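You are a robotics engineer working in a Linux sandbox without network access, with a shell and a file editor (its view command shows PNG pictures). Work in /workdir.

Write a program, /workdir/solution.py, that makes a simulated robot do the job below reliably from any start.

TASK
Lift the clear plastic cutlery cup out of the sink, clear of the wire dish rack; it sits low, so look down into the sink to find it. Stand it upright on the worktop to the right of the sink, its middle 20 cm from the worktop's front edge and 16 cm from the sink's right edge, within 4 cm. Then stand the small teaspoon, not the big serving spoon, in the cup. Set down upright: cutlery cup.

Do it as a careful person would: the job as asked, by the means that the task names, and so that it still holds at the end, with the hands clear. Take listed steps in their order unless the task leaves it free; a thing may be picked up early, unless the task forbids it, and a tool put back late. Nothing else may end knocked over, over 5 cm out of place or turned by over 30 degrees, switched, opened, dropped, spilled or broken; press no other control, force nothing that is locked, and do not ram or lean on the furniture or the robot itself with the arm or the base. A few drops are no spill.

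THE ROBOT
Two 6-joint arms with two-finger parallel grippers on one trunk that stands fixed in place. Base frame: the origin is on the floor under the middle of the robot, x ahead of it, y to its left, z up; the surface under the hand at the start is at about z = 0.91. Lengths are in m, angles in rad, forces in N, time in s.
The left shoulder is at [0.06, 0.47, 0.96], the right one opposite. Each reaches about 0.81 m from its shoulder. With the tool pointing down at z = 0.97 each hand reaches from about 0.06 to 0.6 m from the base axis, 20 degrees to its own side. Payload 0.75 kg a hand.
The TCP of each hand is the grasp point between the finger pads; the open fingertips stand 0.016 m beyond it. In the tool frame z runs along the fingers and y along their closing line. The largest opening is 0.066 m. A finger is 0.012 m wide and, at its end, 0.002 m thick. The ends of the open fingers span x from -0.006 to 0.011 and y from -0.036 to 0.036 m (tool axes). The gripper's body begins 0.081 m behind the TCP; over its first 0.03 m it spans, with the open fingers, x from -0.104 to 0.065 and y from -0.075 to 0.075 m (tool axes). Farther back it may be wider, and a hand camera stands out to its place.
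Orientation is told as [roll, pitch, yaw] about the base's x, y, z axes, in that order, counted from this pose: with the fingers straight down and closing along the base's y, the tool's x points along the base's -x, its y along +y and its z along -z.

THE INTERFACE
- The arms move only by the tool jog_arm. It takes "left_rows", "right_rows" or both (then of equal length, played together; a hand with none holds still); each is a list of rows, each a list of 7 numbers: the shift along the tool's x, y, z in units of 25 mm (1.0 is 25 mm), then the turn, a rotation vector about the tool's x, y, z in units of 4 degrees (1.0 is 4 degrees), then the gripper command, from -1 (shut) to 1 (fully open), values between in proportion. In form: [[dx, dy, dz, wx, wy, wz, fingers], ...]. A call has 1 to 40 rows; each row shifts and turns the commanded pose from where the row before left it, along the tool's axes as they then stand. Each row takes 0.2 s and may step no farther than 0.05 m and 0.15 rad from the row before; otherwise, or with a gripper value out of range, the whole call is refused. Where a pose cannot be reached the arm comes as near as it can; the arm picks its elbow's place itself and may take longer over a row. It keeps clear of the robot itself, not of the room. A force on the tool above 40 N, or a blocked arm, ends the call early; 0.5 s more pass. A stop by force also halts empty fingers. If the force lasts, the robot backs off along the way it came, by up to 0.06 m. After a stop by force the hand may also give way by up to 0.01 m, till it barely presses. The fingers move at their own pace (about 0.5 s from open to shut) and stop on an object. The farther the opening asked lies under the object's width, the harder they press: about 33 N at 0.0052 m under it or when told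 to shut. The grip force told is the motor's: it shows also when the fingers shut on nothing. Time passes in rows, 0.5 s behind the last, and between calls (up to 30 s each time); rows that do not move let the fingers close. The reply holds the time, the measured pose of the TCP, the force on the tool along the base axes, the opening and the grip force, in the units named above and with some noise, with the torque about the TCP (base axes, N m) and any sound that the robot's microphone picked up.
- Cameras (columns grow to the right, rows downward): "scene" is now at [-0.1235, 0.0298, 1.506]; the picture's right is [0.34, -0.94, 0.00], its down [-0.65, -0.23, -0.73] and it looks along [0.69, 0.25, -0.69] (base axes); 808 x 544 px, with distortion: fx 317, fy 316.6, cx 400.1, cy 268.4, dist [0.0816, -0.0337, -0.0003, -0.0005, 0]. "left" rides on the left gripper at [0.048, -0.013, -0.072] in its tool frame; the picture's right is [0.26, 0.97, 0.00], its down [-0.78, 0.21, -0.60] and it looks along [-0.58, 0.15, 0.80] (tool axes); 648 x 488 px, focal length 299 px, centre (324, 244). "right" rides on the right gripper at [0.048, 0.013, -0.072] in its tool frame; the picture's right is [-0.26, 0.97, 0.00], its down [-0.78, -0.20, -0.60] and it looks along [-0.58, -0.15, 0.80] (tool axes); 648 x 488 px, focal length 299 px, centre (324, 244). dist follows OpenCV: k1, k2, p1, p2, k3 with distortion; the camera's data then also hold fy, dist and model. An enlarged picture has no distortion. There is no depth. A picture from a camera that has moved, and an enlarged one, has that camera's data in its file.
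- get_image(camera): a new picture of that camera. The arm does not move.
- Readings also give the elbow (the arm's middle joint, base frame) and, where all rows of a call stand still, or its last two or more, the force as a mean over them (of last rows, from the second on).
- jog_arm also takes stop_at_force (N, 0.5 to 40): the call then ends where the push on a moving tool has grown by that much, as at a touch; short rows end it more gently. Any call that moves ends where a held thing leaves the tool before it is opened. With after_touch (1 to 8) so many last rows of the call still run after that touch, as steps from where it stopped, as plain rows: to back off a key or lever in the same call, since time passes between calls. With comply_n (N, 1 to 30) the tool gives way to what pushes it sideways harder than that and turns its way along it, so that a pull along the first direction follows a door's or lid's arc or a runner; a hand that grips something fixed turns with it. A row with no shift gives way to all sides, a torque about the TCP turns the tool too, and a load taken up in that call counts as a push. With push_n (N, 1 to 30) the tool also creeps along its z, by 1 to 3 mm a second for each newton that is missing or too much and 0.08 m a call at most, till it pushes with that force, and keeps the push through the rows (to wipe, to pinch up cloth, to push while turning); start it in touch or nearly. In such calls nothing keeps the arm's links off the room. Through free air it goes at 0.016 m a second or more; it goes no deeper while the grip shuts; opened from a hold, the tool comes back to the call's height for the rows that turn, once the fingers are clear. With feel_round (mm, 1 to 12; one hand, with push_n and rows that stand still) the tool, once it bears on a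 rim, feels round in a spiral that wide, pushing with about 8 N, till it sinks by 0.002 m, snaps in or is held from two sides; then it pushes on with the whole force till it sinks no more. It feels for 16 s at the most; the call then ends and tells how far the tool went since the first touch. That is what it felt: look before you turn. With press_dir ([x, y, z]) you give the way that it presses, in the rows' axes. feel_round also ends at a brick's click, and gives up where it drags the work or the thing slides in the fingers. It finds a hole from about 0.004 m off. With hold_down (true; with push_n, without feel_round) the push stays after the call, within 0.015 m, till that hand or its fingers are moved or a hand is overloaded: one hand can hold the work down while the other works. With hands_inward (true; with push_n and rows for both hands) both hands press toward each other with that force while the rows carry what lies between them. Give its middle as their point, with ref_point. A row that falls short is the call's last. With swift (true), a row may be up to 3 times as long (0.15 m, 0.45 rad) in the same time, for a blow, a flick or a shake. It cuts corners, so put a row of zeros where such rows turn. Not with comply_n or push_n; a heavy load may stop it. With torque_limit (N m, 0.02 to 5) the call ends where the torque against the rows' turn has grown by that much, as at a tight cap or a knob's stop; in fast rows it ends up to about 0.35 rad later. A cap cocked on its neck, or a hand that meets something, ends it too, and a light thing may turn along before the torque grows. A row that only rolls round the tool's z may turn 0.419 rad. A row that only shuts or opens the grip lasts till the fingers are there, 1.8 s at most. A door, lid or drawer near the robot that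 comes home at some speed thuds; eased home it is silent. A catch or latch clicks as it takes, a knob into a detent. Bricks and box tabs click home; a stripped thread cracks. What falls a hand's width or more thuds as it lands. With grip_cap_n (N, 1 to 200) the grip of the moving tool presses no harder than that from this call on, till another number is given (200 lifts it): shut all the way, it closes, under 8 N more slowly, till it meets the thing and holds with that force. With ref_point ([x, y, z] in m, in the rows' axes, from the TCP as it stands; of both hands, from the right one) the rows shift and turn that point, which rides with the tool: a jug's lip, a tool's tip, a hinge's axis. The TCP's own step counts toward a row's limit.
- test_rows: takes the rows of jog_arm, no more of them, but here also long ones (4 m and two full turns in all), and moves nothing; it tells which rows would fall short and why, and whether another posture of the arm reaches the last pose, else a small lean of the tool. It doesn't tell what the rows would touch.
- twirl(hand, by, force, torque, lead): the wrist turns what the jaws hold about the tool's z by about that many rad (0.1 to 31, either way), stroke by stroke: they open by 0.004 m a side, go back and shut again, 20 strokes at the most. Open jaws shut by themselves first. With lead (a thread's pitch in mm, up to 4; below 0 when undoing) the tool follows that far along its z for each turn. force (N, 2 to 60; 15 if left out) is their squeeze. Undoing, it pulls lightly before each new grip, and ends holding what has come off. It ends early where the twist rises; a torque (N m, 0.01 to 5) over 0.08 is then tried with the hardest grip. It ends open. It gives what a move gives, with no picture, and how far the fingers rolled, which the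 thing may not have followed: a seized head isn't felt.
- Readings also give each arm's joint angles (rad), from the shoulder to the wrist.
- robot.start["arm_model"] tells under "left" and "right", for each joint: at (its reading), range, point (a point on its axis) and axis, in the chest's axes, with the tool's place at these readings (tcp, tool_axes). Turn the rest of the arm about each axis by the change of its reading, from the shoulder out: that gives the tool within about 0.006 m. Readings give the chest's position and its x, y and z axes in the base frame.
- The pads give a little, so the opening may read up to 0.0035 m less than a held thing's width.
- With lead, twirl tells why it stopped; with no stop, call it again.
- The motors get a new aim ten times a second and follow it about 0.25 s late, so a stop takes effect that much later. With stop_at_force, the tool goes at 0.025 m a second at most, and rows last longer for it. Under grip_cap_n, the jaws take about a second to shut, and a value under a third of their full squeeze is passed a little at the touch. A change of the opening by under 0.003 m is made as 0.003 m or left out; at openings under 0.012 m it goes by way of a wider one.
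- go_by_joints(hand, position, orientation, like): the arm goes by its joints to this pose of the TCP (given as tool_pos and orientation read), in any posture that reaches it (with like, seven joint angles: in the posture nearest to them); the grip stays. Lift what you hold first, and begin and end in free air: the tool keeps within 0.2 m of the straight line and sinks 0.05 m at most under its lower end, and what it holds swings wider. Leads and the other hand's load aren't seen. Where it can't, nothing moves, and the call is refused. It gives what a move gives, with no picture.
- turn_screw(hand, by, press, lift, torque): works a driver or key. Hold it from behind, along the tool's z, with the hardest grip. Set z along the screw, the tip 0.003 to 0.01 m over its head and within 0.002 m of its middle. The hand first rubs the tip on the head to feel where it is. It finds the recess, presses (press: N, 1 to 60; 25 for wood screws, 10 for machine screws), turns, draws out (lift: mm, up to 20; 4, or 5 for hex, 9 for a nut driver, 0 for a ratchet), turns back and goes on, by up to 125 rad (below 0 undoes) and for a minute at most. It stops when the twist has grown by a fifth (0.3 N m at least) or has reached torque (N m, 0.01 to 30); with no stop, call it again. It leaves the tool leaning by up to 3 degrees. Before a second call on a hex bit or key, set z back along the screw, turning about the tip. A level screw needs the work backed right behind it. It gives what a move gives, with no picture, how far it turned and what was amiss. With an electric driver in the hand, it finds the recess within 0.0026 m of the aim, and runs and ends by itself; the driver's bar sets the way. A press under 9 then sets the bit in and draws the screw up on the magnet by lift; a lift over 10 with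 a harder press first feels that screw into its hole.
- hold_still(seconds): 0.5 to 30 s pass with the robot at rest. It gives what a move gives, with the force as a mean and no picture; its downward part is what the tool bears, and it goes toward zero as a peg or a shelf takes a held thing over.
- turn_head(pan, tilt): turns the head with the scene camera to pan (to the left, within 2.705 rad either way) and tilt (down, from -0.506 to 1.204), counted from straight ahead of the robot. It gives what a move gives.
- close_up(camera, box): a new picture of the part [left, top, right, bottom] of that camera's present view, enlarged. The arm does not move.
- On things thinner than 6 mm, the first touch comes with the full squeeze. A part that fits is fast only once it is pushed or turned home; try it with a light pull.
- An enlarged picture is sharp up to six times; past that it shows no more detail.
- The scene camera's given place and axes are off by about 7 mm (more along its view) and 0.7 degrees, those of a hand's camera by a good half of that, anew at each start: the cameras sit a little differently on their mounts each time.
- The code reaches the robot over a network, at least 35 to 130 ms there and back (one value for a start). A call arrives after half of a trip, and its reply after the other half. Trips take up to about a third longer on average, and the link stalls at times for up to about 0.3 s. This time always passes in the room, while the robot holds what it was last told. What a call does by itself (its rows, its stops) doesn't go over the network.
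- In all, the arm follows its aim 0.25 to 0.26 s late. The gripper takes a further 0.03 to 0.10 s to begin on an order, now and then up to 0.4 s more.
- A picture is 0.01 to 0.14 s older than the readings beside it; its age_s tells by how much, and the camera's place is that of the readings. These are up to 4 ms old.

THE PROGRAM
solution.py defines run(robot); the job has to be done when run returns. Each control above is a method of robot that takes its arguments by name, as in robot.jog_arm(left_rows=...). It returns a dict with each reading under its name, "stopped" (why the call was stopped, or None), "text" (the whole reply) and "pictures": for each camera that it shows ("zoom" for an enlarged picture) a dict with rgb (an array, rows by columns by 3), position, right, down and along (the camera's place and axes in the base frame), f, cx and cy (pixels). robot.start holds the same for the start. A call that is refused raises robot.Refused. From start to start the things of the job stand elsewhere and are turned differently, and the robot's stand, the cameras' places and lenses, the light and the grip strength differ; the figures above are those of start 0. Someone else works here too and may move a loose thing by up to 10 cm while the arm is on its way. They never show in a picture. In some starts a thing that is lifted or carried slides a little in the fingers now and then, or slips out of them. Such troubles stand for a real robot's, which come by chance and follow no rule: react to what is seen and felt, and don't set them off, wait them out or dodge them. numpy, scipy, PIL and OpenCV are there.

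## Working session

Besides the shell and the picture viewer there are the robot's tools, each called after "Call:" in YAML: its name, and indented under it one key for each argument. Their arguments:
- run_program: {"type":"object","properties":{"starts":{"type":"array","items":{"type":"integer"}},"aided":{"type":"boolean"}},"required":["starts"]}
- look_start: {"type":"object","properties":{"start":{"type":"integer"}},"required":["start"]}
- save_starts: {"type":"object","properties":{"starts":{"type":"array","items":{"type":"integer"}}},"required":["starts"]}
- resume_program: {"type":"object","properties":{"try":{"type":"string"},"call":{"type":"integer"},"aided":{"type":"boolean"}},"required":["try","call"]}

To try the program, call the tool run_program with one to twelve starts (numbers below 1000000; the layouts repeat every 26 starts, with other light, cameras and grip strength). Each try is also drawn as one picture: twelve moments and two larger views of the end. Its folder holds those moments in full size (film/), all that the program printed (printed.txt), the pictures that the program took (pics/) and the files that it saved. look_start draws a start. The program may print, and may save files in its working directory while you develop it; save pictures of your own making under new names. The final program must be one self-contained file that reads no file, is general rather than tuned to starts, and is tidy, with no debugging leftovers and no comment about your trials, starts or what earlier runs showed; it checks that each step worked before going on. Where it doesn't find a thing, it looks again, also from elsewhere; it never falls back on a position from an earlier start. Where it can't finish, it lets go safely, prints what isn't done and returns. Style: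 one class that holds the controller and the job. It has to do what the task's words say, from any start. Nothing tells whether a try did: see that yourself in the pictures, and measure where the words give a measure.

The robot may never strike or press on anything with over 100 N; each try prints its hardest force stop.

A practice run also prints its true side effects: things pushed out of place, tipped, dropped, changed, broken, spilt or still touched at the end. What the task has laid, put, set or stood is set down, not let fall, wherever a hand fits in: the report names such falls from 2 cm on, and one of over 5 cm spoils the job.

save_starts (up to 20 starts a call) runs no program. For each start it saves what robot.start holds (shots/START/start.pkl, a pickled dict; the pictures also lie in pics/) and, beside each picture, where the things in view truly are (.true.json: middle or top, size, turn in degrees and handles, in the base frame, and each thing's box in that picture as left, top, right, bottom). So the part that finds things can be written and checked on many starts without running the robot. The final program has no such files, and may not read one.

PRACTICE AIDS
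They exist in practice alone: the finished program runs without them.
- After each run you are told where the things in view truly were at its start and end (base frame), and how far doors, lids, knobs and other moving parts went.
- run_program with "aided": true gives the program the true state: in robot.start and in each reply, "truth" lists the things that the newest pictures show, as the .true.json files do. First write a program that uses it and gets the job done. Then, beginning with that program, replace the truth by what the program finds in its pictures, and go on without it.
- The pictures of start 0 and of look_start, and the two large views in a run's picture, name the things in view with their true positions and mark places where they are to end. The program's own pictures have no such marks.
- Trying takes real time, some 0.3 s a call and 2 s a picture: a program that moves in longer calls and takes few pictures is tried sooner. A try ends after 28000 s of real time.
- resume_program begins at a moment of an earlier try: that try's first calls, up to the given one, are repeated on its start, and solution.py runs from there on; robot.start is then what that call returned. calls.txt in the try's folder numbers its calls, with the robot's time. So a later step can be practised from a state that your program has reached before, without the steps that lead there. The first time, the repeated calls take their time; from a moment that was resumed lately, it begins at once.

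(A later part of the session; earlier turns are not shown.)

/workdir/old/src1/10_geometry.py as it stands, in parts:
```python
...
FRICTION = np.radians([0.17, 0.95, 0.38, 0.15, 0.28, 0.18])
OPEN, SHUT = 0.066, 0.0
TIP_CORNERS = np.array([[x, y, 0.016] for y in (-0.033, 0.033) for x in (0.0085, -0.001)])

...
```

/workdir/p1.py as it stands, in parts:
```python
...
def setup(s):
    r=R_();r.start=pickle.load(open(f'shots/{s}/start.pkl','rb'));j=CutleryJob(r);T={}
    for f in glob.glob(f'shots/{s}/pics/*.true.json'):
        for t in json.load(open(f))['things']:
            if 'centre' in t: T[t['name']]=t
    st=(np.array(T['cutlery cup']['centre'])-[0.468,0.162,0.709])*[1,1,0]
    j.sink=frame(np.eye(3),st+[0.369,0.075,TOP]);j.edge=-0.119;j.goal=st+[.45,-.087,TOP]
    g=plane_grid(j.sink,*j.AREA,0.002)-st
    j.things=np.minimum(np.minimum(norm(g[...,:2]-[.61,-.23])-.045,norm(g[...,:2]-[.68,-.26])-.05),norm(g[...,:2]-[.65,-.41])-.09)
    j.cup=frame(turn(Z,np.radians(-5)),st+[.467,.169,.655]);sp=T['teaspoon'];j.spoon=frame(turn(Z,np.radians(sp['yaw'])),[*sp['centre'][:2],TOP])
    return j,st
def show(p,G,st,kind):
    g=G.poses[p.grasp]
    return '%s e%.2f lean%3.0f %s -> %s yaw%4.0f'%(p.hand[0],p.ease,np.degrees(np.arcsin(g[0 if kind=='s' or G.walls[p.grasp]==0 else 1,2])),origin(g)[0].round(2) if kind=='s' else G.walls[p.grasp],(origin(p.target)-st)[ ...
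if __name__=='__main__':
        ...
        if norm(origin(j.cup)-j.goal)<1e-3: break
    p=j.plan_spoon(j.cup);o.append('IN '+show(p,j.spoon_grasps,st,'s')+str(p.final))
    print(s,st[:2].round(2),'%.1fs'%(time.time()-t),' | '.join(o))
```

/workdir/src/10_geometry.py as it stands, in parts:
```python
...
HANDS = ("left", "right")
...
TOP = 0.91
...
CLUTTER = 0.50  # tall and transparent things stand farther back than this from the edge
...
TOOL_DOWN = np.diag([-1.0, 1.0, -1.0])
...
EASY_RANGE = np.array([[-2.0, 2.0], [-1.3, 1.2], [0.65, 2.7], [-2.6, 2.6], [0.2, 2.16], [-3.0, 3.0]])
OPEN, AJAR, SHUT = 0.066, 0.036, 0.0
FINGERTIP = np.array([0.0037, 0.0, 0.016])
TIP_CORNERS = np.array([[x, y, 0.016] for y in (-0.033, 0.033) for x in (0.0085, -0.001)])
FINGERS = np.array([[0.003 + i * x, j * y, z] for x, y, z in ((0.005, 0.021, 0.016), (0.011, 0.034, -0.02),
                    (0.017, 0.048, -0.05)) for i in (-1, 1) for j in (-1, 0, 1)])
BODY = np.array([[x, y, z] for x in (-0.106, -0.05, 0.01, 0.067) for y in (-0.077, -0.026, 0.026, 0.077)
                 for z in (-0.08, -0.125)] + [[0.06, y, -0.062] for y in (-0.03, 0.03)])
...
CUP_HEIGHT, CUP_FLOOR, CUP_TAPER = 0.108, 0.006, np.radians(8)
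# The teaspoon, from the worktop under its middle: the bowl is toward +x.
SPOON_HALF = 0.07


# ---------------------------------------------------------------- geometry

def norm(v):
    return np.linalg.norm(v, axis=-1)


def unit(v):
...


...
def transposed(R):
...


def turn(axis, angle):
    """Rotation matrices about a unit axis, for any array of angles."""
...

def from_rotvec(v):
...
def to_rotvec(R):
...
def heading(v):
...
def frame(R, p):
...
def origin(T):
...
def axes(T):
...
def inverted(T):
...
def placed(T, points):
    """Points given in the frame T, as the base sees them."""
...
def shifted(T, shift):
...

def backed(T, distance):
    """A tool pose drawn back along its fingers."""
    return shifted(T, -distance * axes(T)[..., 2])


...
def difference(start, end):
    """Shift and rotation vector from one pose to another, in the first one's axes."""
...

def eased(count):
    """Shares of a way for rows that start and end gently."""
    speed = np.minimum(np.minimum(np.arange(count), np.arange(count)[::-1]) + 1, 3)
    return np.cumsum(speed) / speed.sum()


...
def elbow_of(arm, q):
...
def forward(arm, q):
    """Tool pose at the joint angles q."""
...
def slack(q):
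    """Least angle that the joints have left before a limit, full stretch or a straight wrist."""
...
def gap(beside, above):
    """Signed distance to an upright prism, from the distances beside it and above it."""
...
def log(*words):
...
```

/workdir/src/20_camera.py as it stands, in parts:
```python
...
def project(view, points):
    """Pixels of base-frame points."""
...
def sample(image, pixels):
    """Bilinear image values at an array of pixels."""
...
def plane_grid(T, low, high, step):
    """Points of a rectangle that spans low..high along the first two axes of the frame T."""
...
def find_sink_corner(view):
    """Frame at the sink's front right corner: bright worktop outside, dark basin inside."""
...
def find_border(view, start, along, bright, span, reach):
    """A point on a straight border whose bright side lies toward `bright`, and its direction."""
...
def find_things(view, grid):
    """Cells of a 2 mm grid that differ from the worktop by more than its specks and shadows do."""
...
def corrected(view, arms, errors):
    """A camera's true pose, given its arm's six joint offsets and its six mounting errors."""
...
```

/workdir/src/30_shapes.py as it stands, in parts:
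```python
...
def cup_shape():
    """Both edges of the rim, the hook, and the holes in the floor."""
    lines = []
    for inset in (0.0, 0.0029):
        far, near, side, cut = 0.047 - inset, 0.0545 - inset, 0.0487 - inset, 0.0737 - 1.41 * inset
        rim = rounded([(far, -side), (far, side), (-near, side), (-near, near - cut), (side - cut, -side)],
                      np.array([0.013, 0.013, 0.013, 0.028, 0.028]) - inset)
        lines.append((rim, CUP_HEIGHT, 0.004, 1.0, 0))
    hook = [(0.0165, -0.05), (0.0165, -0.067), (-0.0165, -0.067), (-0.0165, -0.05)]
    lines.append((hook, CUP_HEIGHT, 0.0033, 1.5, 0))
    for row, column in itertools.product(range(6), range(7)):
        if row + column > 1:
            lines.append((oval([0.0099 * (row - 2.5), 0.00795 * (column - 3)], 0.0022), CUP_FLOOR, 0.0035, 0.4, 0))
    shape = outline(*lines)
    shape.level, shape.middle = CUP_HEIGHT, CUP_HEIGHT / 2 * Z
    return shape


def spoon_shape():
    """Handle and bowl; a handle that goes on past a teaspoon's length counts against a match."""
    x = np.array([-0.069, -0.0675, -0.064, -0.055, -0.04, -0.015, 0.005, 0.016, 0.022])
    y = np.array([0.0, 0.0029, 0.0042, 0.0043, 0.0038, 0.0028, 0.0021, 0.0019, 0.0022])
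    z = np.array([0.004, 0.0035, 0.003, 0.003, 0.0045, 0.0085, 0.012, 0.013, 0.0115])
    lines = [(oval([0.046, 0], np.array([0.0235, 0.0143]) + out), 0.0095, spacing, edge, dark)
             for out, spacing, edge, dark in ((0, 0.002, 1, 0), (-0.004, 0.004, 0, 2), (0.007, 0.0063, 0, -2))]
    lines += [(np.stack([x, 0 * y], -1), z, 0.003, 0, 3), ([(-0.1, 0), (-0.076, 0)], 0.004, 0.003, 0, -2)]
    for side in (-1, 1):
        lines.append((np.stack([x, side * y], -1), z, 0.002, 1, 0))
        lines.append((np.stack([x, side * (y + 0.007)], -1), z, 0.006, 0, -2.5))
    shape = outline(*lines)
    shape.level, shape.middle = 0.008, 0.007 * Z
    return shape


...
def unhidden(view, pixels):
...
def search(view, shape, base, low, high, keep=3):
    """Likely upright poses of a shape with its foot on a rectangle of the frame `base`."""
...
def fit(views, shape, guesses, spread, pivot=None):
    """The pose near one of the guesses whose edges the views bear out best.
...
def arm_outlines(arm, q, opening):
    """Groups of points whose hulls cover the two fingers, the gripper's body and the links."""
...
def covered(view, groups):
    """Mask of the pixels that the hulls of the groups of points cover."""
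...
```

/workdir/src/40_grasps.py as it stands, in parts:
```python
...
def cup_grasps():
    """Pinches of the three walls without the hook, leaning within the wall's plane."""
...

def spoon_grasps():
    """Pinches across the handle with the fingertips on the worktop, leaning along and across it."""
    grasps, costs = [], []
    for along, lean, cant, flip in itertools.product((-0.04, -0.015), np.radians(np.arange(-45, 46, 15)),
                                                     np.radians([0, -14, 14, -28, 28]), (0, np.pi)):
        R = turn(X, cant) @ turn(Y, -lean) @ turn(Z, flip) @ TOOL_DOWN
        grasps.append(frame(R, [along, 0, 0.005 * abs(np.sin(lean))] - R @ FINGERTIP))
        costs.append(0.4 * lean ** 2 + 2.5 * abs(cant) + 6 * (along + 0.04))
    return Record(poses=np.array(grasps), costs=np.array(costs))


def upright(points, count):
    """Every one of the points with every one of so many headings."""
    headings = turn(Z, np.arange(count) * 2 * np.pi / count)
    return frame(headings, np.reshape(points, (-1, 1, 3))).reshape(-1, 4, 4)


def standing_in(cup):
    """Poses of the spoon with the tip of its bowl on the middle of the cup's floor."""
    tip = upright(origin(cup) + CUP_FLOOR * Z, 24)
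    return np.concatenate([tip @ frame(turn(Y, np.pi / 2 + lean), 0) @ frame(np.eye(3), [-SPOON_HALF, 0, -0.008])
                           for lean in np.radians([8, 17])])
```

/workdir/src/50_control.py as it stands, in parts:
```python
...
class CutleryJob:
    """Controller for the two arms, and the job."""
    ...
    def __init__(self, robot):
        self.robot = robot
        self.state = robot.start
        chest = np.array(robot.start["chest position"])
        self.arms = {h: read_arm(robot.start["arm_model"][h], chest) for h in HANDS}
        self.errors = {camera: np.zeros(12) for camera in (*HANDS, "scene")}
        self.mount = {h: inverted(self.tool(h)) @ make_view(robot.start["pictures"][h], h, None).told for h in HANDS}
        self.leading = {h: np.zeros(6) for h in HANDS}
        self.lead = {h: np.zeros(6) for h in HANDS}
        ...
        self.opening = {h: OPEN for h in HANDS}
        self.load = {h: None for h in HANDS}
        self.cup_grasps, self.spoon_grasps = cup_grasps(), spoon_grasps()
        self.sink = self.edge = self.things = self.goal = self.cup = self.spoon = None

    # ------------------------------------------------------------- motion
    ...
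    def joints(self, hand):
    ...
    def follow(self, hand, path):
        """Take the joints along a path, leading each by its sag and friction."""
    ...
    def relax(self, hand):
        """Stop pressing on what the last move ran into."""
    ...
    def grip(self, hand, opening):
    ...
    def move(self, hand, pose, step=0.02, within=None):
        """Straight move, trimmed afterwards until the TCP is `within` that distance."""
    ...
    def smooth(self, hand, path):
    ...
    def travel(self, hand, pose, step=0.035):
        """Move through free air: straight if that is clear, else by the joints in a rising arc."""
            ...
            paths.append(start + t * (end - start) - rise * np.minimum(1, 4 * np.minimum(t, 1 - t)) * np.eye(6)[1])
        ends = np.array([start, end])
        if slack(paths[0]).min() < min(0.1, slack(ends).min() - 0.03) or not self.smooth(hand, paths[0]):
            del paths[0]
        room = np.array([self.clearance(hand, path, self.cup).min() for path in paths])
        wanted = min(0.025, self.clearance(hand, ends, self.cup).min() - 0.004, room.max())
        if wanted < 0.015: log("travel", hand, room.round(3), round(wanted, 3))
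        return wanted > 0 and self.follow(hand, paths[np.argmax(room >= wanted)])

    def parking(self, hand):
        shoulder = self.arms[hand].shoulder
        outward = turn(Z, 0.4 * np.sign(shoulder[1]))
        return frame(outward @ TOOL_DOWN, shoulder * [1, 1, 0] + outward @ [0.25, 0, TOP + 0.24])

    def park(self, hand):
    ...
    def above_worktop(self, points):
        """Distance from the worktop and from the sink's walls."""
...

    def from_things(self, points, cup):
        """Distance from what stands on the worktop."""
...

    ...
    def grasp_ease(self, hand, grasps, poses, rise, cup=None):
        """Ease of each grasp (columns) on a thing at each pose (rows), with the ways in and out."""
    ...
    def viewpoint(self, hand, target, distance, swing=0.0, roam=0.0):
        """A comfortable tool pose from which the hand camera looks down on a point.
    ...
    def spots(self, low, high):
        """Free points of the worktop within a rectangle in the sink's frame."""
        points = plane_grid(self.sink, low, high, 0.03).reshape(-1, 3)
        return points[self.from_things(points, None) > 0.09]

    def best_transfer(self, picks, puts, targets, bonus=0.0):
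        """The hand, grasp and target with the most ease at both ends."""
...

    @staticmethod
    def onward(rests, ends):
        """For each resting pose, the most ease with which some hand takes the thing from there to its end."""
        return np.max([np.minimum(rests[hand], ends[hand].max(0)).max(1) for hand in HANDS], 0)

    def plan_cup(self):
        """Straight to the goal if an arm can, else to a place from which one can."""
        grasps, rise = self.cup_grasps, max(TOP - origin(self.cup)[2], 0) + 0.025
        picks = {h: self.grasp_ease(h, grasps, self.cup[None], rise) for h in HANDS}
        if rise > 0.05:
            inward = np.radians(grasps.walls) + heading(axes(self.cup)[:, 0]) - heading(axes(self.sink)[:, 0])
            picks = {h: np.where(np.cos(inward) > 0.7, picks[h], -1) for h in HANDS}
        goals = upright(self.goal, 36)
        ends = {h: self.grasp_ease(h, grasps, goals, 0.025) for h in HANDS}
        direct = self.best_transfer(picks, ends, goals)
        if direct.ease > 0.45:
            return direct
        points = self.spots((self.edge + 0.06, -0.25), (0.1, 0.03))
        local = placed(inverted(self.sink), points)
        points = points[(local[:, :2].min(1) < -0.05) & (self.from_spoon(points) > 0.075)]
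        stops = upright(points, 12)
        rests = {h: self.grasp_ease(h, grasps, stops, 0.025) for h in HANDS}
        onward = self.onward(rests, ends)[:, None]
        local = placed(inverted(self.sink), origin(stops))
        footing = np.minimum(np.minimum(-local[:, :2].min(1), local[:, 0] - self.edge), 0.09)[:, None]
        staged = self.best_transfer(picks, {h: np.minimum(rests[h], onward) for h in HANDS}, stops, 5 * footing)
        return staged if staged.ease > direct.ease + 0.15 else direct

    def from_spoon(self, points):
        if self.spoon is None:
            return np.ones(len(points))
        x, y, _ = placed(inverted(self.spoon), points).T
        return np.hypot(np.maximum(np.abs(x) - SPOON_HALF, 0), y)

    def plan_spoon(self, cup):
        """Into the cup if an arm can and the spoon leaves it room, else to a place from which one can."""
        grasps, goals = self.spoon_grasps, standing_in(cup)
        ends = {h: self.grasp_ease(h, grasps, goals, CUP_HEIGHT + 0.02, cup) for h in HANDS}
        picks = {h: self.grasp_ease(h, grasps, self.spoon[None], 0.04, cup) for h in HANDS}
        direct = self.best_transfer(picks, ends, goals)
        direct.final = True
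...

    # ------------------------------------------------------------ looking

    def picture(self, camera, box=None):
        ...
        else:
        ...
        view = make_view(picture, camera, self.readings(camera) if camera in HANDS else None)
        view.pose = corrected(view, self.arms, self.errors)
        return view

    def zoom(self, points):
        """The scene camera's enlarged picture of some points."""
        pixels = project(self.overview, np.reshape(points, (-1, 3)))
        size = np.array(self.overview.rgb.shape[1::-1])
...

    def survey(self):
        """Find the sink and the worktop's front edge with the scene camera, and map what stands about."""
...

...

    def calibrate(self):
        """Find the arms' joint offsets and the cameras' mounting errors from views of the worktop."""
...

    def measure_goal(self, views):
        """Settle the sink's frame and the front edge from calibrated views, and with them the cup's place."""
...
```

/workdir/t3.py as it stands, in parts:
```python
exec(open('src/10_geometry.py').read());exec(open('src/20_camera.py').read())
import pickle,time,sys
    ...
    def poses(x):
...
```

```bash
cd /workdir && mkdir -p old/src1 && cp src/* old/src1/ && python - <<'EOF'
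s=open('src/10_geometry.py').read()
s=s.replace('''OPEN, AJAR, SHUT = 0.066, 0.036, 0.0
''','''OPEN, SHUT = 0.066, 0.0
''')
s=s.replace('''def norm(v):''','''def require(condition, trouble):
    if not condition:
        raise RuntimeError(trouble)


def norm(v):''')
s=s.replace('''def backed(T, distance):''','''def levelled(T, height):
    """The upright pose with the same place and heading, at the given height."""
    return frame(turn(Z, heading(axes(T)[:, 0])), [*origin(T)[:2], height])


def backed(T, distance):''')
open('src/10_geometry.py','w').write(s)

s=open('src/30_shapes.py').read()
s=s.replace('''    shape.level, shape.middle = CUP_HEIGHT, CUP_HEIGHT / 2 * Z
''','''    shape.name, shape.level, shape.middle = "cutlery cup", CUP_HEIGHT, CUP_HEIGHT / 2 * Z
    shape.lowest = np.array([[x, y, 0] for x in (-0.035, 0.035) for y in (-0.035, 0.035)])
    shape.ajar, shape.sure, shape.rocks = 0.036, 0.38, 1
''')
s=s.replace('''    shape.level, shape.middle = 0.008, 0.007 * Z
''','''    shape.name, shape.level, shape.middle = "teaspoon", 0.008, 0.007 * Z
    shape.lowest = np.linspace(-SPOON_HALF, SPOON_HALF, 5)[:, None] * X
    shape.ajar, shape.sure, shape.rocks = 0.024, 0.8, 8
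''')
s=s.replace('''"""Handle and bowl; a handle that goes on past a teaspoon's length counts against a match."""''','''"""Handle and bowl, darker than the worktop; a handle longer than a teaspoon's counts against it."""''')
open('src/30_shapes.py','w').write(s)

s=open('src/40_grasps.py').read()
a=s.index('def spoon_grasps');b=s.index('def upright')
s=s[:a]+'''def spoon_grasps():
    """Pinches across the handle with the fingertips on the worktop; only at the neck may they lean sideways."""
    grasps, costs, alongs = [], [], []
    for (along, height), lean, cant, flip in itertools.product(
            ((-0.04, 0.0045), (-0.02, 0.0078), (0.005, 0.012)), np.radians(np.arange(-45, 46, 15)),
            np.radians([0, -14, 14, -28, 28]), (0, np.pi)):
        if along > 0 or cant == 0:
            R = turn(X, cant) @ turn(Y, -lean) @ turn(Z, flip) @ TOOL_DOWN
            depth = (height - 0.005 * abs(np.sin(lean)) - 0.013 * abs(np.sin(cant))) / -R[2, 2]
            grasps.append(frame(R, [along, 0, height] + R @ (depth * Z - FINGERTIP)))
            costs.append(0.4 * lean ** 2 + 2.0 * abs(cant) + 5 * (0.005 - along))
            alongs.append(along)
    return Record(poses=np.array(grasps), costs=np.array(costs), alongs=np.array(alongs))


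'''+s[b:s.index('def standing_in')]+'''def standing_in(cup):
    """Poses of the spoon with its bowl on the cup's floor and its back leaning toward the rim."""
    leaning = frame(turn(Y, np.radians(75)), [-0.005, 0, CUP_FLOOR + 0.002]) @ frame(np.eye(3), -SPOON_TIP)
    return cup @ upright(np.zeros(3), 24) @ leaning


def from_cup(points, cup):
    """Distance from the cup's walls and hook."""
    x, y, z = np.moveaxis(placed(inverted(cup), points), -1, 0)
    wall = np.maximum(np.abs(x + 0.004) - 0.05, np.abs(y) - 0.048) + CUP_TAPER * np.maximum(CUP_HEIGHT - z, 0)
    hook = np.max([np.abs(x) - 0.017, np.abs(y + 0.058) - 0.01, 0.08 - z], 0)
    return gap(np.minimum(np.abs(wall), hook), z - CUP_HEIGHT)


def from_spoon(points, spoon):
    """Distance from the middle line of a lying spoon."""
    if spoon is None:
        return np.ones(points.shape[:-1])
    x, y, _ = np.moveaxis(placed(inverted(spoon), points), -1, 0)
    return np.hypot(np.maximum(np.abs(x) - SPOON_HALF, 0), y)
'''
open('src/40_grasps.py','w').write(s)
s=open('src/10_geometry.py').read()
s=s.replace("SPOON_HALF = 0.07\n","SPOON_HALF = 0.07\nSPOON_TIP = np.array([SPOON_HALF, 0, 0.009])\n")
open('src/10_geometry.py','w').write(s)

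s=open('src/50_control.py').read()
s=s.replace('''        self.load = {h: None for h in HANDS}
        self.cup_grasps, self.spoon_grasps = cup_grasps(), spoon_grasps()
        self.sink = self.edge = self.things = self.goal = self.cup = self.spoon = None
''','''        self.cup_shape, self.spoon_shape = cup_shape(), spoon_shape()
        self.cup_grasps, self.spoon_grasps = cup_grasps(), spoon_grasps()
        self.overview = self.sink = self.edge = self.goal = self.things = None
        self.cup = self.spoon = self.held = None
        self.spoon_given = False
''')
a=s.index("        ends = np.array([start, end])\n");b=s.index("    def parking")
s=s[:a]+'''        ends = np.array([start, end])
        if slack(paths[0]).min() < min(0.1, slack(ends).min() - 0.03) or not self.smooth(hand, paths[0]):
            del paths[0]
        room, places = self.clearance(hand, ends, self.cup), origin(forward(self.arms[hand], ends))
        lacking = []
        for path in paths:
            away = norm(origin(forward(self.arms[hand], path))[:, None] - places)
            wanted = np.minimum((room - 0.004 + 0.2 * away).min(1), 0.025)
            lacking.append(max((wanted - self.clearance(hand, path, self.cup)).max(), 0))
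        if min(lacking) > 0: log("travel", hand, np.round(lacking, 3), room.round(3))
        return min(lacking) < 0.012 and self.follow(hand, paths[np.argmin(lacking)])

'''+s[b:]
a=s.index("    def from_things");b=s.index("    def ease")
s=s[:a]+'''    def from_things(self, points):
        """Distance from what else stands on the worktop."""
        local = placed(inverted(self.sink), points)
        cells = np.clip((local[..., :2] - self.AREA[0]) / 0.002, 0, np.array(self.things.shape) - 1).astype(int)
        return np.minimum(gap(self.things[cells[..., 0], cells[..., 1]], local[..., 2] - 0.10),
                          self.edge + CLUTTER - local[..., 0])

    def clearance(self, hand, q, cup, touching=False):
        """Least distance of hand, forearm and load from the room; `touching` frees the fingertips."""
        arm = self.arms[hand]
        tools = forward(arm, q)
        wrist = origin(backed(tools, arm.hand))[:, None]
        links = np.concatenate([wrist + 0.04 * axes(tools)[:, None, :, 2],
                                wrist + np.linspace(0, 0.6, 4)[:, None] * (elbow_of(arm, q)[:, None] - wrist)], 1)
        load = [placed(inverted(self.held.grasp), self.held.shape.lowest)] if self.held else []
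        points = np.concatenate([links, placed(tools, np.concatenate([BODY, *load, FINGERS]))], 1)
        worktop = self.above_worktop(points)
        walls = np.ones_like(worktop) if cup is None else from_cup(points, cup)
        if touching:
            worktop[:, -len(FINGERS):] = walls[:, -len(FINGERS):6 - len(FINGERS)] = 1
        room = np.min([worktop, walls, self.from_things(points)], 0)
        room[:, :links.shape[1]] -= 0.04
        return room.min(1)

'''+s[b:]
s=s.replace("return points[self.from_things(points, None) > 0.09]","return points[self.from_things(points) > 0.09]")
a=s.index("    def best_transfer");b=s.index("    # ------------------------------------------------------------ looking")
s=s[:a]+'''    @staticmethod
    def best_transfer(picks, puts, targets, final, bonus=0.0):
        """The hand, grasp and target with the most ease at both ends."""
        scores = np.array([np.minimum(picks[hand], puts[hand]) for hand in HANDS])
        scores = np.where(scores > 0, scores + 0.1 * np.array([picks[h] + puts[h] for h in HANDS]) + bonus, -9)
        h, t, g = np.unravel_index(scores.argmax(), scores.shape)
        return Record(hand=HANDS[h], grasp=g, target=targets[t], final=final,
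                      ease=min(picks[HANDS[h]][0, g], puts[HANDS[h]][t, g]))

    @staticmethod
    def onward(rests, ends):
        """For each resting pose, the most ease with which some hand takes the thing from there to its end."""
        return np.max([np.minimum(rests[hand], ends[hand].max(0)).max(1) for hand in HANDS], 0)

    def plan_cup(self, aside=False):
        """Straight to the goal if an arm can; else, or to get it `aside`, to a place from which one can."""
        grasps, rise = self.cup_grasps, max(TOP - origin(self.cup)[2], 0) + 0.025
        picks = {h: self.grasp_ease(h, grasps, self.cup[None], rise) for h in HANDS}
        if rise > 0.05:
            inward = np.radians(grasps.walls) + heading(axes(self.cup)[:, 0]) - heading(axes(self.sink)[:, 0])
            picks = {h: np.where(np.cos(inward) > 0.7, picks[h], -1) for h in HANDS}
        goals = upright(self.goal, 36)
        ends = {h: self.grasp_ease(h, grasps, goals, 0.025) for h in HANDS}
        direct = self.best_transfer(picks, ends, goals, True)
        if direct.ease > 0.45 and not aside:
            return direct
        points = self.spots((self.edge + 0.06, -0.4 if aside else -0.25), (0.1, 0.03))
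        local = placed(inverted(self.sink), points)
        points = points[(local[:, :2].min(1) < -0.05) & (from_spoon(points, self.spoon) > (0.14 if aside else 0.075))]
        stops = upright(points, 12)
        rests = {h: self.grasp_ease(h, grasps, stops, 0.025) for h in HANDS}
        onward = self.onward(rests, ends)[:, None]
        local = placed(inverted(self.sink), origin(stops))
        footing = np.minimum(np.minimum(-local[:, :2].min(1), local[:, 0] - self.edge), 0.09)[:, None]
        staged = self.best_transfer(picks, {h: np.minimum(rests[h], onward) for h in HANDS}, stops, False, 5 * footing)
        return staged if aside or staged.ease > direct.ease + 0.15 else direct

    def plan_spoon(self, cup):
        """Into the cup if an arm can and the spoon leaves it room, else to a place from which one can."""
        grasps, goals = self.spoon_grasps, standing_in(cup)
        ends = {h: np.where(grasps.alongs < 0, self.grasp_ease(h, grasps, goals, CUP_HEIGHT + 0.03, cup), -1)
                for h in HANDS}
        picks = {h: self.grasp_ease(h, grasps, self.spoon[None], 0.05, cup) for h in HANDS}
        side_on = np.abs(axes(goals)[:, :, 1] @ unit(origin(cup) - origin(self.overview.pose)))
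        direct = self.best_transfer(picks, ends, goals, True, 0.3 * side_on[:, None])
        if cup is not self.cup and from_spoon(origin(cup), self.spoon) < 0.095:
            direct.ease = -1
        if direct.ease > 0.3:
            return direct
        points = self.spots((self.edge + 0.09, -0.5), (0.12, -0.2))
        others = np.array([origin(T) for T in (cup, self.cup) if T is not None])
        stops = upright(points[norm(points[:, None] - others).min(1) > 0.18], 12)
        rests = {h: self.grasp_ease(h, grasps, stops, 0.05, cup) for h in HANDS}
        onward = self.onward(rests, ends)[:, None]
        picks = {h: self.grasp_ease(h, grasps, self.spoon[None], 0.05, self.cup) for h in HANDS}
        way = norm(origin(stops) - origin(self.spoon))[:, None]
        staged = self.best_transfer(picks, {h: np.minimum(rests[h], onward) for h in HANDS}, stops, False, -0.3 * way)
        return staged if staged.ease > direct.ease + 0.1 else direct

'''+s[b:]
s=s.replace('''        view.pose = corrected(view, self.arms, self.errors)
        return view

    def zoom''','''        view.pose = corrected(view, self.arms, self.errors)
        parts = {h: arm_outlines(self.arms[h], self.joints(h), self.state[h + "_opening"]) for h in HANDS}
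        view.hidden = covered(view, parts[camera][:2] if camera in HANDS else parts["left"] + parts["right"])
        return view

    def zoom''')
a=s.index("    def survey");b=s.index("    def calibrate")
s=s[:a]+'''    def zoom_on(self, *points):
        return self.zoom(np.array(points)[:, None] + 0.08 * np.array([X, -X, Y, -Y, Z, -Z]))

    def zoom_on_worktop(self):
        return self.zoom(placed(self.sink, np.array([[u, v, 0] for (u, _), (_, v) in itertools.product(self.AREA, repeat=2)])))

    def survey(self):
        """Find the sink and the worktop's front edge with the scene camera."""
        for pan, tilt in ((0.0, 0.8), (0.3, 0.9), (-0.3, 0.7)):
            self.robot.turn_head(pan=pan, tilt=tilt)
            self.overview = self.picture("scene")
            self.sink = find_sink_corner(self.overview)
            if self.sink is None:
                continue
            away, left, _ = axes(self.sink).T
            edge = find_border(self.overview, origin(self.sink), left, away, (-0.5, 0.1), (-0.22, -0.03))
            if edge is not None:
                self.edge = (edge.point - origin(self.sink)) @ away
                return
        raise RuntimeError("the sink and the worktop's edge are not to be seen")

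    def map_things(self, view):
        """Map what else stands on the worktop; what the cup or an arm hides stays as it was."""
        grid = plane_grid(self.sink, *self.AREA, 0.002)
        u, v, _ = np.moveaxis(placed(inverted(self.sink), grid), -1, 0)
        things = find_things(view, grid) & (u > self.edge + 0.04) & (v < -0.02)
        if self.things is not None:
            cup = [] if self.cup is None else [placed(self.cup, self.cup_shape.points * [1.3, 1.3, 1.15] - 0.01 * Z)]
            things = np.where(sample(view.hidden | covered(view, cup), project(view, grid)) > 0, self.things < 0, things)
        things &= from_spoon(grid, self.spoon) > 0.03
        self.things = 0.002 * (ndimage.distance_transform_edt(~things) - ndimage.distance_transform_edt(things)
                               if things.any() else np.full(things.shape, 500))

'''+s[b:]
open('src/50_control.py','w').write(s)
EOF
cat > src/60_job.py <<'EOF'

    def match(self, views, shape, guesses, depth=0.001):
        """The best fit of a resting thing; `depth` is how unsure its height is."""
        return fit(views, shape, guesses, np.array([0.005, 0.005, depth, *np.radians([shape.rocks, 1, 3])]))

    def find_on_worktop(self, view, shape):
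        """Where a view shows a thing on the worktop, checked in an enlarged picture; None if nowhere."""
        if shape is self.spoon_shape:
            basin = placed(self.sink, np.array([[u, v, 0] for u in (-0.005, 0.45) for v in (-0.005, 0.3)]))
            view = Record(**{**vars(view), "hidden": view.hidden | covered(view, [basin])})
        found = self.match([view], shape, search(view, shape, self.sink, (self.edge, -0.65), (0.3, 0.15), keep=4))
        first = found.support
        if view.camera == "scene" and found.support > 0.7 * shape.sure:
            found = self.match([self.zoom_on(placed(found.pose, shape.middle))], shape,
                               [found.pose, found.pose @ frame(turn(Z, np.pi), 0)])
        log("  find", shape.name, view.camera, "%.2f %.2f" % (first, found.support), origin(found.pose).round(3), round(np.degrees(heading(axes(found.pose)[:, 0]))))
        return levelled(found.pose, TOP) if found.support > shape.sure else None

    def look(self):
        """With both arms out of the way, see where the cup, the spoon and the other things are."""
        require(all([self.park(hand) for hand in HANDS]), "an arm can't get out of the way")
        view = self.zoom_on_worktop()
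        self.cup = self.find_on_worktop(view, self.cup_shape)
        self.spoon = self.find_on_worktop(view, self.spoon_shape)
        self.map_things(view)

    def look_down(self, hand, target, distance):
        pose = self.viewpoint(hand, target, distance)
        return self.picture(hand) if pose is not None and self.travel(hand, pose) else None

    def look_over_worktop(self, shape):
        """Search the worktop with the hand cameras."""
        for hand, place in (("right", (0.05, -0.2, 0)), ("right", (0.05, -0.42, 0)), ("left", (0.0, -0.03, 0))):
            view = self.look_down(hand, placed(self.sink, np.array(place)), 0.36)
            pose = None if view is None else self.find_on_worktop(view, shape)
            self.park(hand)
            if pose is not None:
                return pose
        return None

    def look_into_sink(self):
        """Search the sink for the cup from above, at all depths."""
        for u, v in ((0.13, 0.13), (0.09, 0.09), (0.2, 0.2), (0.13, 0.33)):
            view = self.look_down("left", placed(self.sink, np.array([u, v, -0.15])), 0.33)
            if view is None:
                continue
            guesses = [guess for depth in (0.3, 0.26, 0.22, 0.18) for guess in search(
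                view, self.cup_shape, shifted(self.sink, -depth * Z), (0.04, 0.04), (u + 0.17, v + 0.17), keep=2)]
            found = self.match([view], self.cup_shape, guesses, depth=0.015)
            log("  sink", "%.2f %.2f" % (found.support, found.quality), origin(found.pose).round(3))
            if found.support > 0.55:
                return levelled(found.pose, origin(found.pose)[2])
        self.park("left")
        return None

    def spoon_stands(self):
        """Look down into the cup for the spoon."""
        for hand in HANDS[::-1]:
            view = self.look_down(hand, origin(self.cup) + 0.06 * Z, 0.24)
            self.park(hand)
        return True

    # ----------------------------------------------------------- handling

    def holding(self):
        return self.state[self.held.hand + "_opening"] > 0.0005

    def carried(self):
        return self.tool(self.held.hand) @ inverted(self.held.grasp)

    def settle(self, hand, reach):
        """Lower the tool step by step, by `reach` at most, until something stops it."""
        step = 0.0022
        for _ in range(round(reach / step)):
            start = self.tool(hand)
            moved = self.move(hand, shifted(start, -step * Z))
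            log("    settle %.1f" % (1e3 * (origin(start) - origin(self.tool(hand)))[2]))
            if not moved or (origin(start) - origin(self.tool(hand)))[2] < 0.45 * step:
                break
        self.relax(hand)

    def hover(self, hand, shape, pose, grasp):
        """Bring the open hand over its grasp and see from there where the thing is now."""
        depth, lost = TOP - origin(pose)[2], "the %s is no longer where it was" % shape.name
        for _ in range(3):
            above = backed(pose @ grasp, 0.075)
            if depth > 0.01 and origin(self.tool(hand))[2] > TOP:
                require(self.travel(hand, shifted(above, max(depth - 0.07, 0) * Z)), "no way over the sink")
            require((depth > 0.01 or self.travel(hand, above)) and self.move(hand, above, within=0.003),
                    "no way to the " + shape.name)
            view = self.picture(hand)
            found = self.match([view], shape, [pose, *search(view, shape, pose, (-0.1, -0.1), (0.1, 0.1), keep=2)],
                               depth=0.005 if depth > 0.01 else 0.001)
            log("  hover %.2f %.2f" % (found.quality, found.visible), (difference(pose, found.pose) * [1e3, 1e3, 1e3, 57, 57, 57]).round())
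            require(found.quality > 0.75 * shape.sure and found.visible > 0.35, lost)
            found = levelled(found.pose, origin(found.pose)[2] if depth > 0.01 else TOP)
            shift, pose = norm(origin(found @ grasp) - origin(pose @ grasp)), found
            require(shift < 0.04, lost)
            if shift < 0.015:
                return pose
        raise RuntimeError(lost)

    def lift(self, hand, shape, pose, height):
        """Pinch the thing at `pose` and raise it that high over the worktop."""
        require(0.0005 < self.grip(hand, SHUT) < 0.012, "the fingers missed the " + shape.name)
        tool = self.tool(hand)
        self.held = Record(hand=hand, shape=shape, grasp=inverted(pose) @ tool, home=pose)
        rise = TOP - origin(pose)[2] + height
        log("  shut %.4f" % self.state[hand + "_opening"])
        for up, step in ((0.03, 0.008), (rise, 0.02)):
            require(self.move(hand, shifted(tool, up * Z), step) and self.holding(), "the %s did not come up" % shape.name)

    def carry(self, targets, height, preference=0.0):
        """Take what is held to that height over the target that suits the arm best, and return this target."""
        hand, tools = self.held.hand, targets @ self.held.grasp
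        held, self.held = self.held, None
        ease = self.ease(hand, [tools, backed(tools, 0.07), shifted(tools, height * Z)], self.cup, touching=True)
        self.held = held
        best = np.where(ease > 0, np.minimum(ease, 0.5) + preference, -9).argmax()
        log("  carry %.2f" % ease[best], best)
        require(ease[best] > 0 and self.travel(hand, shifted(tools[best], height * Z), step=0.025) and self.holding(),
                "the %s did not get to its place" % held.shape.name)
        return targets[best]

    def carry_near(self, target, height):
        """Carry to a place on the worktop, turned as little as the arm needs."""
        angles = np.radians([0, -10, 10, -20, 20, -35, 35, -60, 60])
        return self.carry(target @ frame(turn(Z, angles), 0), height, -0.3 * np.abs(angles))

    def release(self, hand, opening):
        """Part the fingers a little, draw them back and up, and only then open them wide."""
        self.grip(hand, max(opening, self.opening[hand]))
        self.held = None
        self.move(hand, backed(self.tool(hand), 0.075), step=0.015)
        low = TOP + 0.07 - origin(self.tool(hand))[2]
        if low > 0:
            self.move(hand, shifted(self.tool(hand), low * Z))
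        self.grip(hand, OPEN)

    def set_down(self, target):
        """Lower what is held until it rests on the target, and leave it there."""
        hand, shape, tool = self.held.hand, self.held.shape, target @ self.held.grasp
        require(self.move(hand, shifted(tool, 0.022 * Z), step=0.015) and self.holding()
                and self.move(hand, shifted(tool, 0.009 * Z), step=0.005), "the %s did not come down" % shape.name)
        self.settle(hand, 0.018 if shape is self.cup_shape else 0.009)
        log("  down", (1e3 * (origin(self.tool(hand)) - origin(tool))).round(1))
        if shape is self.cup_shape:
            self.cup = target
        self.release(hand, shape.ajar)

    def check_held_cup(self):
        """See whether the cup has slid or swung in the fingers."""
        hand, cup = self.held.hand, self.carried()
        found = fit([self.picture(hand), self.zoom_on(placed(cup, self.cup_shape.middle))], self.cup_shape,
                    [shifted(cup, -slide * Z) for slide in (0, 0.012, 0.024)],
                    np.array([0.004, 0.004, 0.005, *np.radians([2.5, 2.5, 2])]), origin(self.held.grasp))
        log("  held cup %.2f %.2f" % (found.quality, found.visible), (difference(cup, found.pose) * [1e3, 1e3, 1e3, 57, 57, 57]).round())
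        if found.quality > 0.33 and found.visible > 0.25:
            self.held.grasp = inverted(found.pose) @ self.tool(hand)

    def check_held_spoon(self):
        """See that the cup is still there, and whether the spoon has slid or swung in the fingers."""
        spoon, tool = self.carried(), self.tool(self.held.hand)
        view = self.zoom_on(origin(spoon), origin(self.cup) + 0.08 * Z)
        cup = self.match([view], self.cup_shape, [self.cup])
        log("  cup below %.2f %.2f" % (cup.quality, cup.visible), (difference(self.cup, cup.pose) * [1e3, 1e3, 1e3, 57, 57, 57]).round())
        require(cup.visible < 0.3 or (cup.quality > 0.3 and norm(origin(cup.pose) - origin(self.cup)) < 0.012),
                "the cutlery cup is no longer where it was")
        if unhidden(view, project(view, placed(spoon, self.spoon_shape.points))).mean() < 0.6:
            log("  spoon hidden")
            return
        pinch = frame(np.eye(3), placed(self.held.grasp, FINGERTIP - 0.004 * Z))
        swings = frame(turn(Y, np.radians([[0], [15], [30]])) @ turn(X, np.radians([0, 90, -90])), 0).reshape(-1, 4, 4)
        found = fit([view], self.spoon_shape, spoon @ pinch @ swings @ inverted(pinch),
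                    np.array([0.007, 0.004, 0.004, *np.radians([12, 5, 1])]), origin(pinch))
        log("  held spoon %.2f %.2f" % (found.quality, found.visible), (difference(spoon, found.pose) * [1e3, 1e3, 1e3, 57, 57, 57]).round())
        if found.quality > 0.7 and found.visible > 0.5:
            R = from_rotvec(np.cross(axes(spoon)[:, 0], axes(found.pose)[:, 0])) @ axes(spoon)
            self.held.grasp = inverted(frame(R, placed(found.pose, SPOON_TIP) - R @ SPOON_TIP)) @ tool

    def move_cup(self, plan):
        log("CUP", plan.hand, "%.2f" % plan.ease, plan.final, plan.grasp, origin(plan.target).round(3), "t", round(self.state["time_s"]))
        require(plan.ease > 0, "no arm can take the cutlery cup to its place")
        hand, shape, grasp = plan.hand, self.cup_shape, self.cup_grasps.poses[plan.grasp]
        self.cup_grasps.costs[plan.grasp] += 0.3
        cup = self.hover(hand, shape, self.cup, grasp)
        self.grip(hand, shape.ajar)
        require(self.move(hand, cup @ grasp, step=0.012, within=0.002), "the fingers did not get over the cup's wall")
        self.cup = None
        self.lift(hand, shape, cup, 0.035)
        self.check_held_cup()
        target = self.carry_near(plan.target, 0.035)
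        self.check_held_cup()
        self.set_down(self.carry_near(target, 0.03))
        self.cup_grasps.costs[plan.grasp] -= 0.3

    def move_spoon(self, plan):
        log("SPOON", plan.hand, "%.2f" % plan.ease, plan.final, plan.grasp, self.spoon_grasps.poses[plan.grasp][:3, 2:].T.round(3).tolist(), origin(plan.target).round(3), "t", round(self.state["time_s"]))
        hand, shape, grasp = plan.hand, self.spoon_shape, self.spoon_grasps.poses[plan.grasp]
        self.spoon_grasps.costs[plan.grasp] += 0.3
        spoon = self.hover(hand, shape, self.spoon, grasp)
        self.grip(hand, shape.ajar)
        require(self.move(hand, shifted(spoon @ grasp, 0.018 * Z), within=0.0015)
                and self.move(hand, shifted(spoon @ grasp, 0.006 * Z), step=0.005), "the fingers did not get down to the spoon")
        self.settle(hand, 0.013)
        log("  table", (1e3 * (origin(inverted(spoon) @ self.tool(hand)) - origin(grasp))).round(1))
        self.spoon = None
        self.lift(hand, shape, spoon, 0.05)
        if plan.final:
            self.stand_spoon(plan.target)
        else:
            self.set_down(self.carry_near(plan.target, 0.045))
        self.spoon_grasps.costs[plan.grasp] -= 0.3

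    def stand_spoon(self, planned):
        """Lower the held spoon into the cup until its bowl is on the floor, and let it lean on the rim."""
        hand, targets = self.held.hand, standing_in(self.cup)
        preference = -0.3 * norm(to_rotvec(transposed(axes(planned)) @ axes(targets)))
        self.spoon_given = True
        self.carry(targets, CUP_HEIGHT + 0.03, preference)
        self.check_held_spoon()
        tool = self.carry(targets, CUP_HEIGHT + 0.02, preference) @ self.held.grasp
        require(self.move(hand, shifted(tool, 0.012 * Z), step=0.012) and self.move(hand, tool, step=0.003),
                "the teaspoon did not go into the cup")
        log("  in", (1e3 * (origin(self.tool(hand)) - origin(tool))).round(1), self.state[hand + "_opening"])
        self.relax(hand)
        self.release(hand, self.spoon_shape.ajar)

    def let_go(self):
        """After a mishap, put back what is still held and take the hand away."""
        for _ in range(3):
            if self.held is None or not self.holding():
                break
            try:
                home, hand = self.held.home, self.held.hand
                over = TOP + 0.04 - origin(home)[2]
                if norm((origin(self.carried()) - origin(home))[:2]) > 0.02:
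                    self.travel(hand, shifted(home @ self.held.grasp, over * Z), step=0.025)
                require(norm((origin(self.carried()) - origin(home))[:2]) < 0.02, "no way back")
                self.set_down(home)
            except RuntimeError:
                continue
        for hand in HANDS:
            if self.held and self.held.hand == hand and self.holding():
                self.settle(hand, 0.3)
            if self.opening[hand] < OPEN or origin(self.tool(hand))[2] < TOP + 0.05:
                self.release(hand, 0.024)

    # ------------------------------------------------------------ the job

    def prepare(self):
        for hand in HANDS:
            self.move(hand, self.parking(hand), step=0.04)
        self.survey()
        self.map_things(self.zoom_on_worktop())
        self.measure_goal(self.calibrate())
        log("goal", self.goal.round(4), "t", round(self.state["time_s"]))

    def cup_in_place(self):
        return self.cup is not None and norm(origin(self.cup) - self.goal) < 0.02

    def next_step(self):
        """Look, and do what is due; True when nothing is left to do."""
        self.look()
        if self.spoon is None and self.spoon_given and self.cup_in_place() and self.spoon_stands():
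            return True
        if self.spoon is None:
            self.spoon = self.look_over_worktop(self.spoon_shape)
        if self.cup_in_place():
            require(self.spoon is not None, "the teaspoon is not to be seen")
            plan = self.plan_spoon(self.cup)
            self.move_spoon(plan) if plan.ease > 0 else self.move_cup(self.plan_cup(aside=True))
            return False
        plan = None if self.spoon is None else self.plan_spoon(frame(np.eye(3), self.goal))
        if plan is not None and plan.ease > 0 and not plan.final:
            self.move_spoon(plan)
            return False
        if self.cup is None:
            self.cup = self.look_into_sink()
        if self.cup is None:
            self.cup = self.look_over_worktop(self.cup_shape)
        require(self.cup is not None, "the cutlery cup is not to be seen")
        plan = self.plan_cup()
        self.park("right" if plan.hand == "left" else "left")
        self.move_cup(plan)
        return False

    def run(self):
        setbacks = 0
        for _ in range(20):
            try:
                if self.goal is None:
                    self.prepare()
                if self.next_step():
                    print("Done: the cutlery cup stands in its place with the teaspoon in it.")
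                    return
            except (RuntimeError, self.robot.Refused) as trouble:
                print("Setback:", trouble)
                log("SETBACK", trouble)
                self.let_go()
                setbacks += 1
                if setbacks == 8:
                    break
        print("Not done:", "standing the teaspoon in the cup." if self.cup_in_place()
              else "placing the cutlery cup and standing the teaspoon in it.")


def run(robot):
    CutleryJob(robot).run()
EOF
cat > e6.py <<'EOF'


import pickle, sys, traceback
class Dev(CutleryJob):
    views=[]
    def picture(self,camera,box=None):
        v=super().picture(camera,box)
        f=sys._getframe(1)
        while f.f_code.co_name in('zoom','zoom_on','zoom_on_worktop','look_down'): f=f.f_back
        v.tag=f.f_code.co_name;v.tools={h:self.tool(h) for h in HANDS};v.opening={h:self.state[h+'_opening'] for h in HANDS}
        v.expect=self.carried() if self.held else None;v.cup=self.cup;v.spoon=self.spoon;v.truth=[]
        self.views.append(v);return v
    def move_spoon(self,plan):
        if plan.final and not self.spoon_given: self.spoon_stands()
        super().move_spoon(plan)
def run(robot):
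    np.set_printoptions(suppress=True,linewidth=200)
    j=Dev(robot)
    try: j.run()
    finally:
        for v in j.views: v.pose=corrected(v,j.arms,j.errors);v.rgb=v.hidden=None
        pickle.dump(dict(log=j.views,arms=j.arms,errors=j.errors,sink=j.sink,edge=j.edge,goal=j.goal,mount=j.mount),open('log.pkl','wb'))
EOF
python - <<'EOF'
s=open('/workdir/p1.py').read()
s=s.replace("    j.cup=frame(turn(Z,np.radians(-5))","    j.overview=Record(pose=frame(np.eye(3),[-.12,0,1.5]))\n    j.cup=frame(turn(Z,np.radians(-5))")
s=s.replace("origin(g)[0].round(2) if kind=='s'","(G.alongs[p.grasp].item(),round(np.degrees(np.arcsin(g[1,2])))) if kind=='s'")
s=s.replace("show(p,j.spoon_grasps,st,'s')+str(p.final))","show(p,j.spoon_grasps,st,'s')+' side%.2f '%abs(p.target[:3,1]@unit(j.goal-[-.12,0,1.5]))+str(p.final))")
s=s.replace("return '%s e%.2f lean%3.0f %s -> %s yaw%4.0f'%","return '%s %.2f L%.0f %s>%s %.0f'%")
open('/workdir/p1.py','w').write(s)
EOF
python p1.py
```

```text
0 [0. 0.] 1.7s SP r 0.61 L0 (0.005, 0)>[ 0.34 -0.24] 0 | C l 0.95 L-8 0>[0.34 0.  ] 90 | C r 0.95 L16 0>[ 0.45 -0.09] 50 | IN r 0.74 L30 (-0.04, 0)>[ 0.46 -0.06] -115 side0.67 True
1 [0. 0.] 1.7s SP r 0.50 L15 (0.005, -27)>[ 0.43 -0.27] 60 | C l 0.95 L-8 0>[0.34 0.  ] 90 | C r 0.95 L16 0>[ 0.45 -0.09] 50 | IN r 0.74 L30 (-0.04, 0)>[ 0.46 -0.06] -115 side0.67 True
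2 [ 0.05 -0.05] 1.6s SP r 0.66 L30 (-0.04, 0)>[ 0.46 -0.27] 0 | C l 0.34 L8 0>[0.31 0.06] -30 | C r 0.95 L24 -90>[ 0.45 -0.09] -140 | IN r 0.69 L30 (-0.04, 0)>[ 0.47 -0.06] -125 side0.68 True
3 [0.  0.2] 0.8s SP r 0.74 L30 (0.005, 0)>[ 0.34 -0.24] -30 | C l 0.98 L0 0>[ 0.45 -0.09] 10 | IN l 0.72 L30 (-0.04, 0)>[ 0.46 -0.12] 100 side0.70 True
4 [0. 0.] 1.6s SP r 0.61 L0 (0.005, 0)>[ 0.34 -0.24] 0 | C l 0.95 L-8 0>[0.34 0.  ] 90 | C r 0.95 L16 0>[ 0.45 -0.09] 50 | IN r 0.74 L30 (-0.04, 0)>[ 0.46 -0.06] -115 side0.67 True
5 [0.  0.1] 0.1s C l 0.52 L-16 0>[ 0.45 -0.09] 80 | IN l 0.48 L15 (-0.04, 0)>[ 0.45 -0.12] 95 side0.69 True
6 [ 0.  -0.1] 1.8s SP r 0.75 L0 (0.005, 0)>[ 0.43 -0.27] 0 | C l 0.34 L8 0>[0.31 0.1 ] -30 | C r 0.98 L16 -90>[ 0.45 -0.09] 180 | IN r 0.75 L30 (-0.04, 0)>[ 0.46 -0.06] -105 side0.71 True
7 [0.1 0.1] 1.8s C l 0.34 L8 0>[ 0.34 -0.03] 0 | C l 0.83 L-48 -90>[ 0.45 -0.09] 60 | IN r 0.20 L-15 (0.005, 0)>[ 0.43 -0.34] 120 side0.66 False
8 [0. 0.] 0.8s C l 0.95 L-8 0>[0.34 0.  ] 90 | C r 0.95 L16 0>[ 0.45 -0.09] 50 | IN r 0.74 L30 (-0.04, 0)>[ 0.46 -0.06] -115 side0.67 True
9 [0.05 0.15] 1.5s SP r 0.27 L-30 (0.005, 0)>[ 0.34 -0.24] -60 | C l 0.51 L-16 0>[ 0.45 -0.09] 90 | IN l 0.27 L30 (-0.02, 0)>[ 0.48 -0.1 ] 150 side0.42 True
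10 [0.1 0.2] 1.6s SP r 0.12 L15 (0.005, 14)>[ 0.34 -0.27] -60 | C l 0.64 L0 0>[ 0.34 -0.12] 30 | C l 0.95 L-24 -90>[ 0.45 -0.09] 90 | IN l 0.12 L30 (-0.02, 0)>[ 0.47 -0.11] 135 side0.62 True
11 [0.  0.1] 0.1s C l 0.52 L-16 0>[ 0.45 -0.09] 80 | IN r 0.46 L15 (-0.04, 0)>[ 0.48 -0.07] -145 side0.39 True
12 [0. 0.] 1.7s SP r 0.61 L0 (0.005, 0)>[ 0.46 -0.3 ] 0 | C l 0.95 L-8 0>[0.34 0.  ] 90 | C r 0.95 L16 0>[ 0.45 -0.09] 50 | IN r 0.74 L30 (-0.04, 0)>[ 0.46 -0.06] -115 side0.67 True
13 [0. 0.] 1.7s SP r 0.61 L0 (0.005, 0)>[ 0.43 -0.27] 0 | C l 0.95 L-8 0>[0.34 0.  ] 90 | C r 0.95 L16 0>[ 0.45 -0.09] 50 | IN r 0.74 L30 (-0.04, 0)>[ 0.46 -0.06] -115 side0.67 True
14 [0.  0.2] 0.8s SP r 0.74 L0 (0.005, 0)>[ 0.34 -0.34] -60 | C l 0.98 L0 0>[ 0.45 -0.09] 10 | IN l 0.72 L30 (-0.04, 0)>[ 0.46 -0.12] 100 side0.70 True
15 [0.05 0.05] 1.4s SP r 0.33 L0 (0.005, -14)>[ 0.46 -0.27] 60 | C l 0.83 L0 0>[ 0.34 -0.03] 30 | C r 0.83 L32 90>[ 0.45 -0.09] 0 | IN r 0.33 L15 (-0.04, 0)>[ 0.48 -0.07] -150 side0.40 True
16 [0.   0.05] 0.5s C l 0.95 L-8 0>[ 0.34 -0.06] 60 | C r 0.95 L16 0>[ 0.45 -0.09] 80 | IN r 0.51 L15 (-0.04, 0)>[ 0.46 -0.06] -100 side0.69 True
17 [0.1 0.1] 1.8s C l 0.34 L8 0>[ 0.34 -0.03] 0 | C l 0.83 L-48 -90>[ 0.45 -0.09] 60 | IN r 0.13 L0 (-0.04, 0)>[ 0.47 -0.06] -120 side0.64 True
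18 [0.1 0.1] 1.8s SP r 0.19 L-30 (0.005, 0)>[ 0.4  -0.27] -60 | C l 0.34 L8 0>[ 0.34 -0.03] 0 | C l 0.83 L-48 -90>[ 0.45 -0.09] 60 | IN r 0.13 L0 (-0.04, 0)>[ 0.47 -0.06] -120 side0.64 True
19 [0.  0.1] 0.1s C l 0.52 L-16 0>[ 0.45 -0.09] 80 | IN r 0.46 L15 (-0.04, 0)>[ 0.48 -0.07] -145 side0.39 True
20 [0.1 0.1] 1.7s C l 0.34 L8 0>[ 0.34 -0.03] 0 | C l 0.83 L-48 -90>[ 0.45 -0.09] 60 | IN r 0.13 L0 (-0.04, 0)>[ 0.47 -0.06] -120 side0.64 True
21 [0.05 0.05] 0.6s C l 0.83 L0 0>[ 0.34 -0.03] 30 | C r 0.83 L32 90>[ 0.45 -0.09] 0 | IN r 0.33 L15 (-0.04, 0)>[ 0.48 -0.07] -150 side0.40 True
22 [0.1 0.1] 1.9s SP r 0.19 L30 (0.005, 0)>[ 0.4  -0.27] 0 | C l 0.34 L8 0>[ 0.34 -0.03] 0 | C l 0.83 L-48 -90>[ 0.45 -0.09] 60 | IN r 0.13 L0 (-0.04, 0)>[ 0.47 -0.06] -120 side0.64 True
23 [0.1 0.1] 1.7s SP r 0.19 L-30 (0.005, 0)>[ 0.34 -0.24] 120 | C l 0.34 L8 0>[ 0.34 -0.03] 0 | C l 0.83 L-48 -90>[ 0.45 -0.09] 60 | IN r 0.13 L0 (-0.04, 0)>[ 0.47 -0.06] -120 side0.64 True
24 [0. 0.] 1.8s SP r 0.61 L0 (0.005, 0)>[ 0.43 -0.27] 0 | C l 0.95 L-8 0>[0.34 0.  ] 90 | C r 0.95 L16 0>[ 0.45 -0.09] 50 | IN r 0.74 L30 (-0.04, 0)>[ 0.46 -0.06] -115 side0.67 True
25 [0.05 0.05] 0.7s C l 0.83 L0 0>[ 0.34 -0.03] 30 | C r 0.83 L32 90>[ 0.45 -0.09] 0 | IN r 0.33 L15 (-0.04, 0)>[ 0.48 -0.07] -150 side0.40 True
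```

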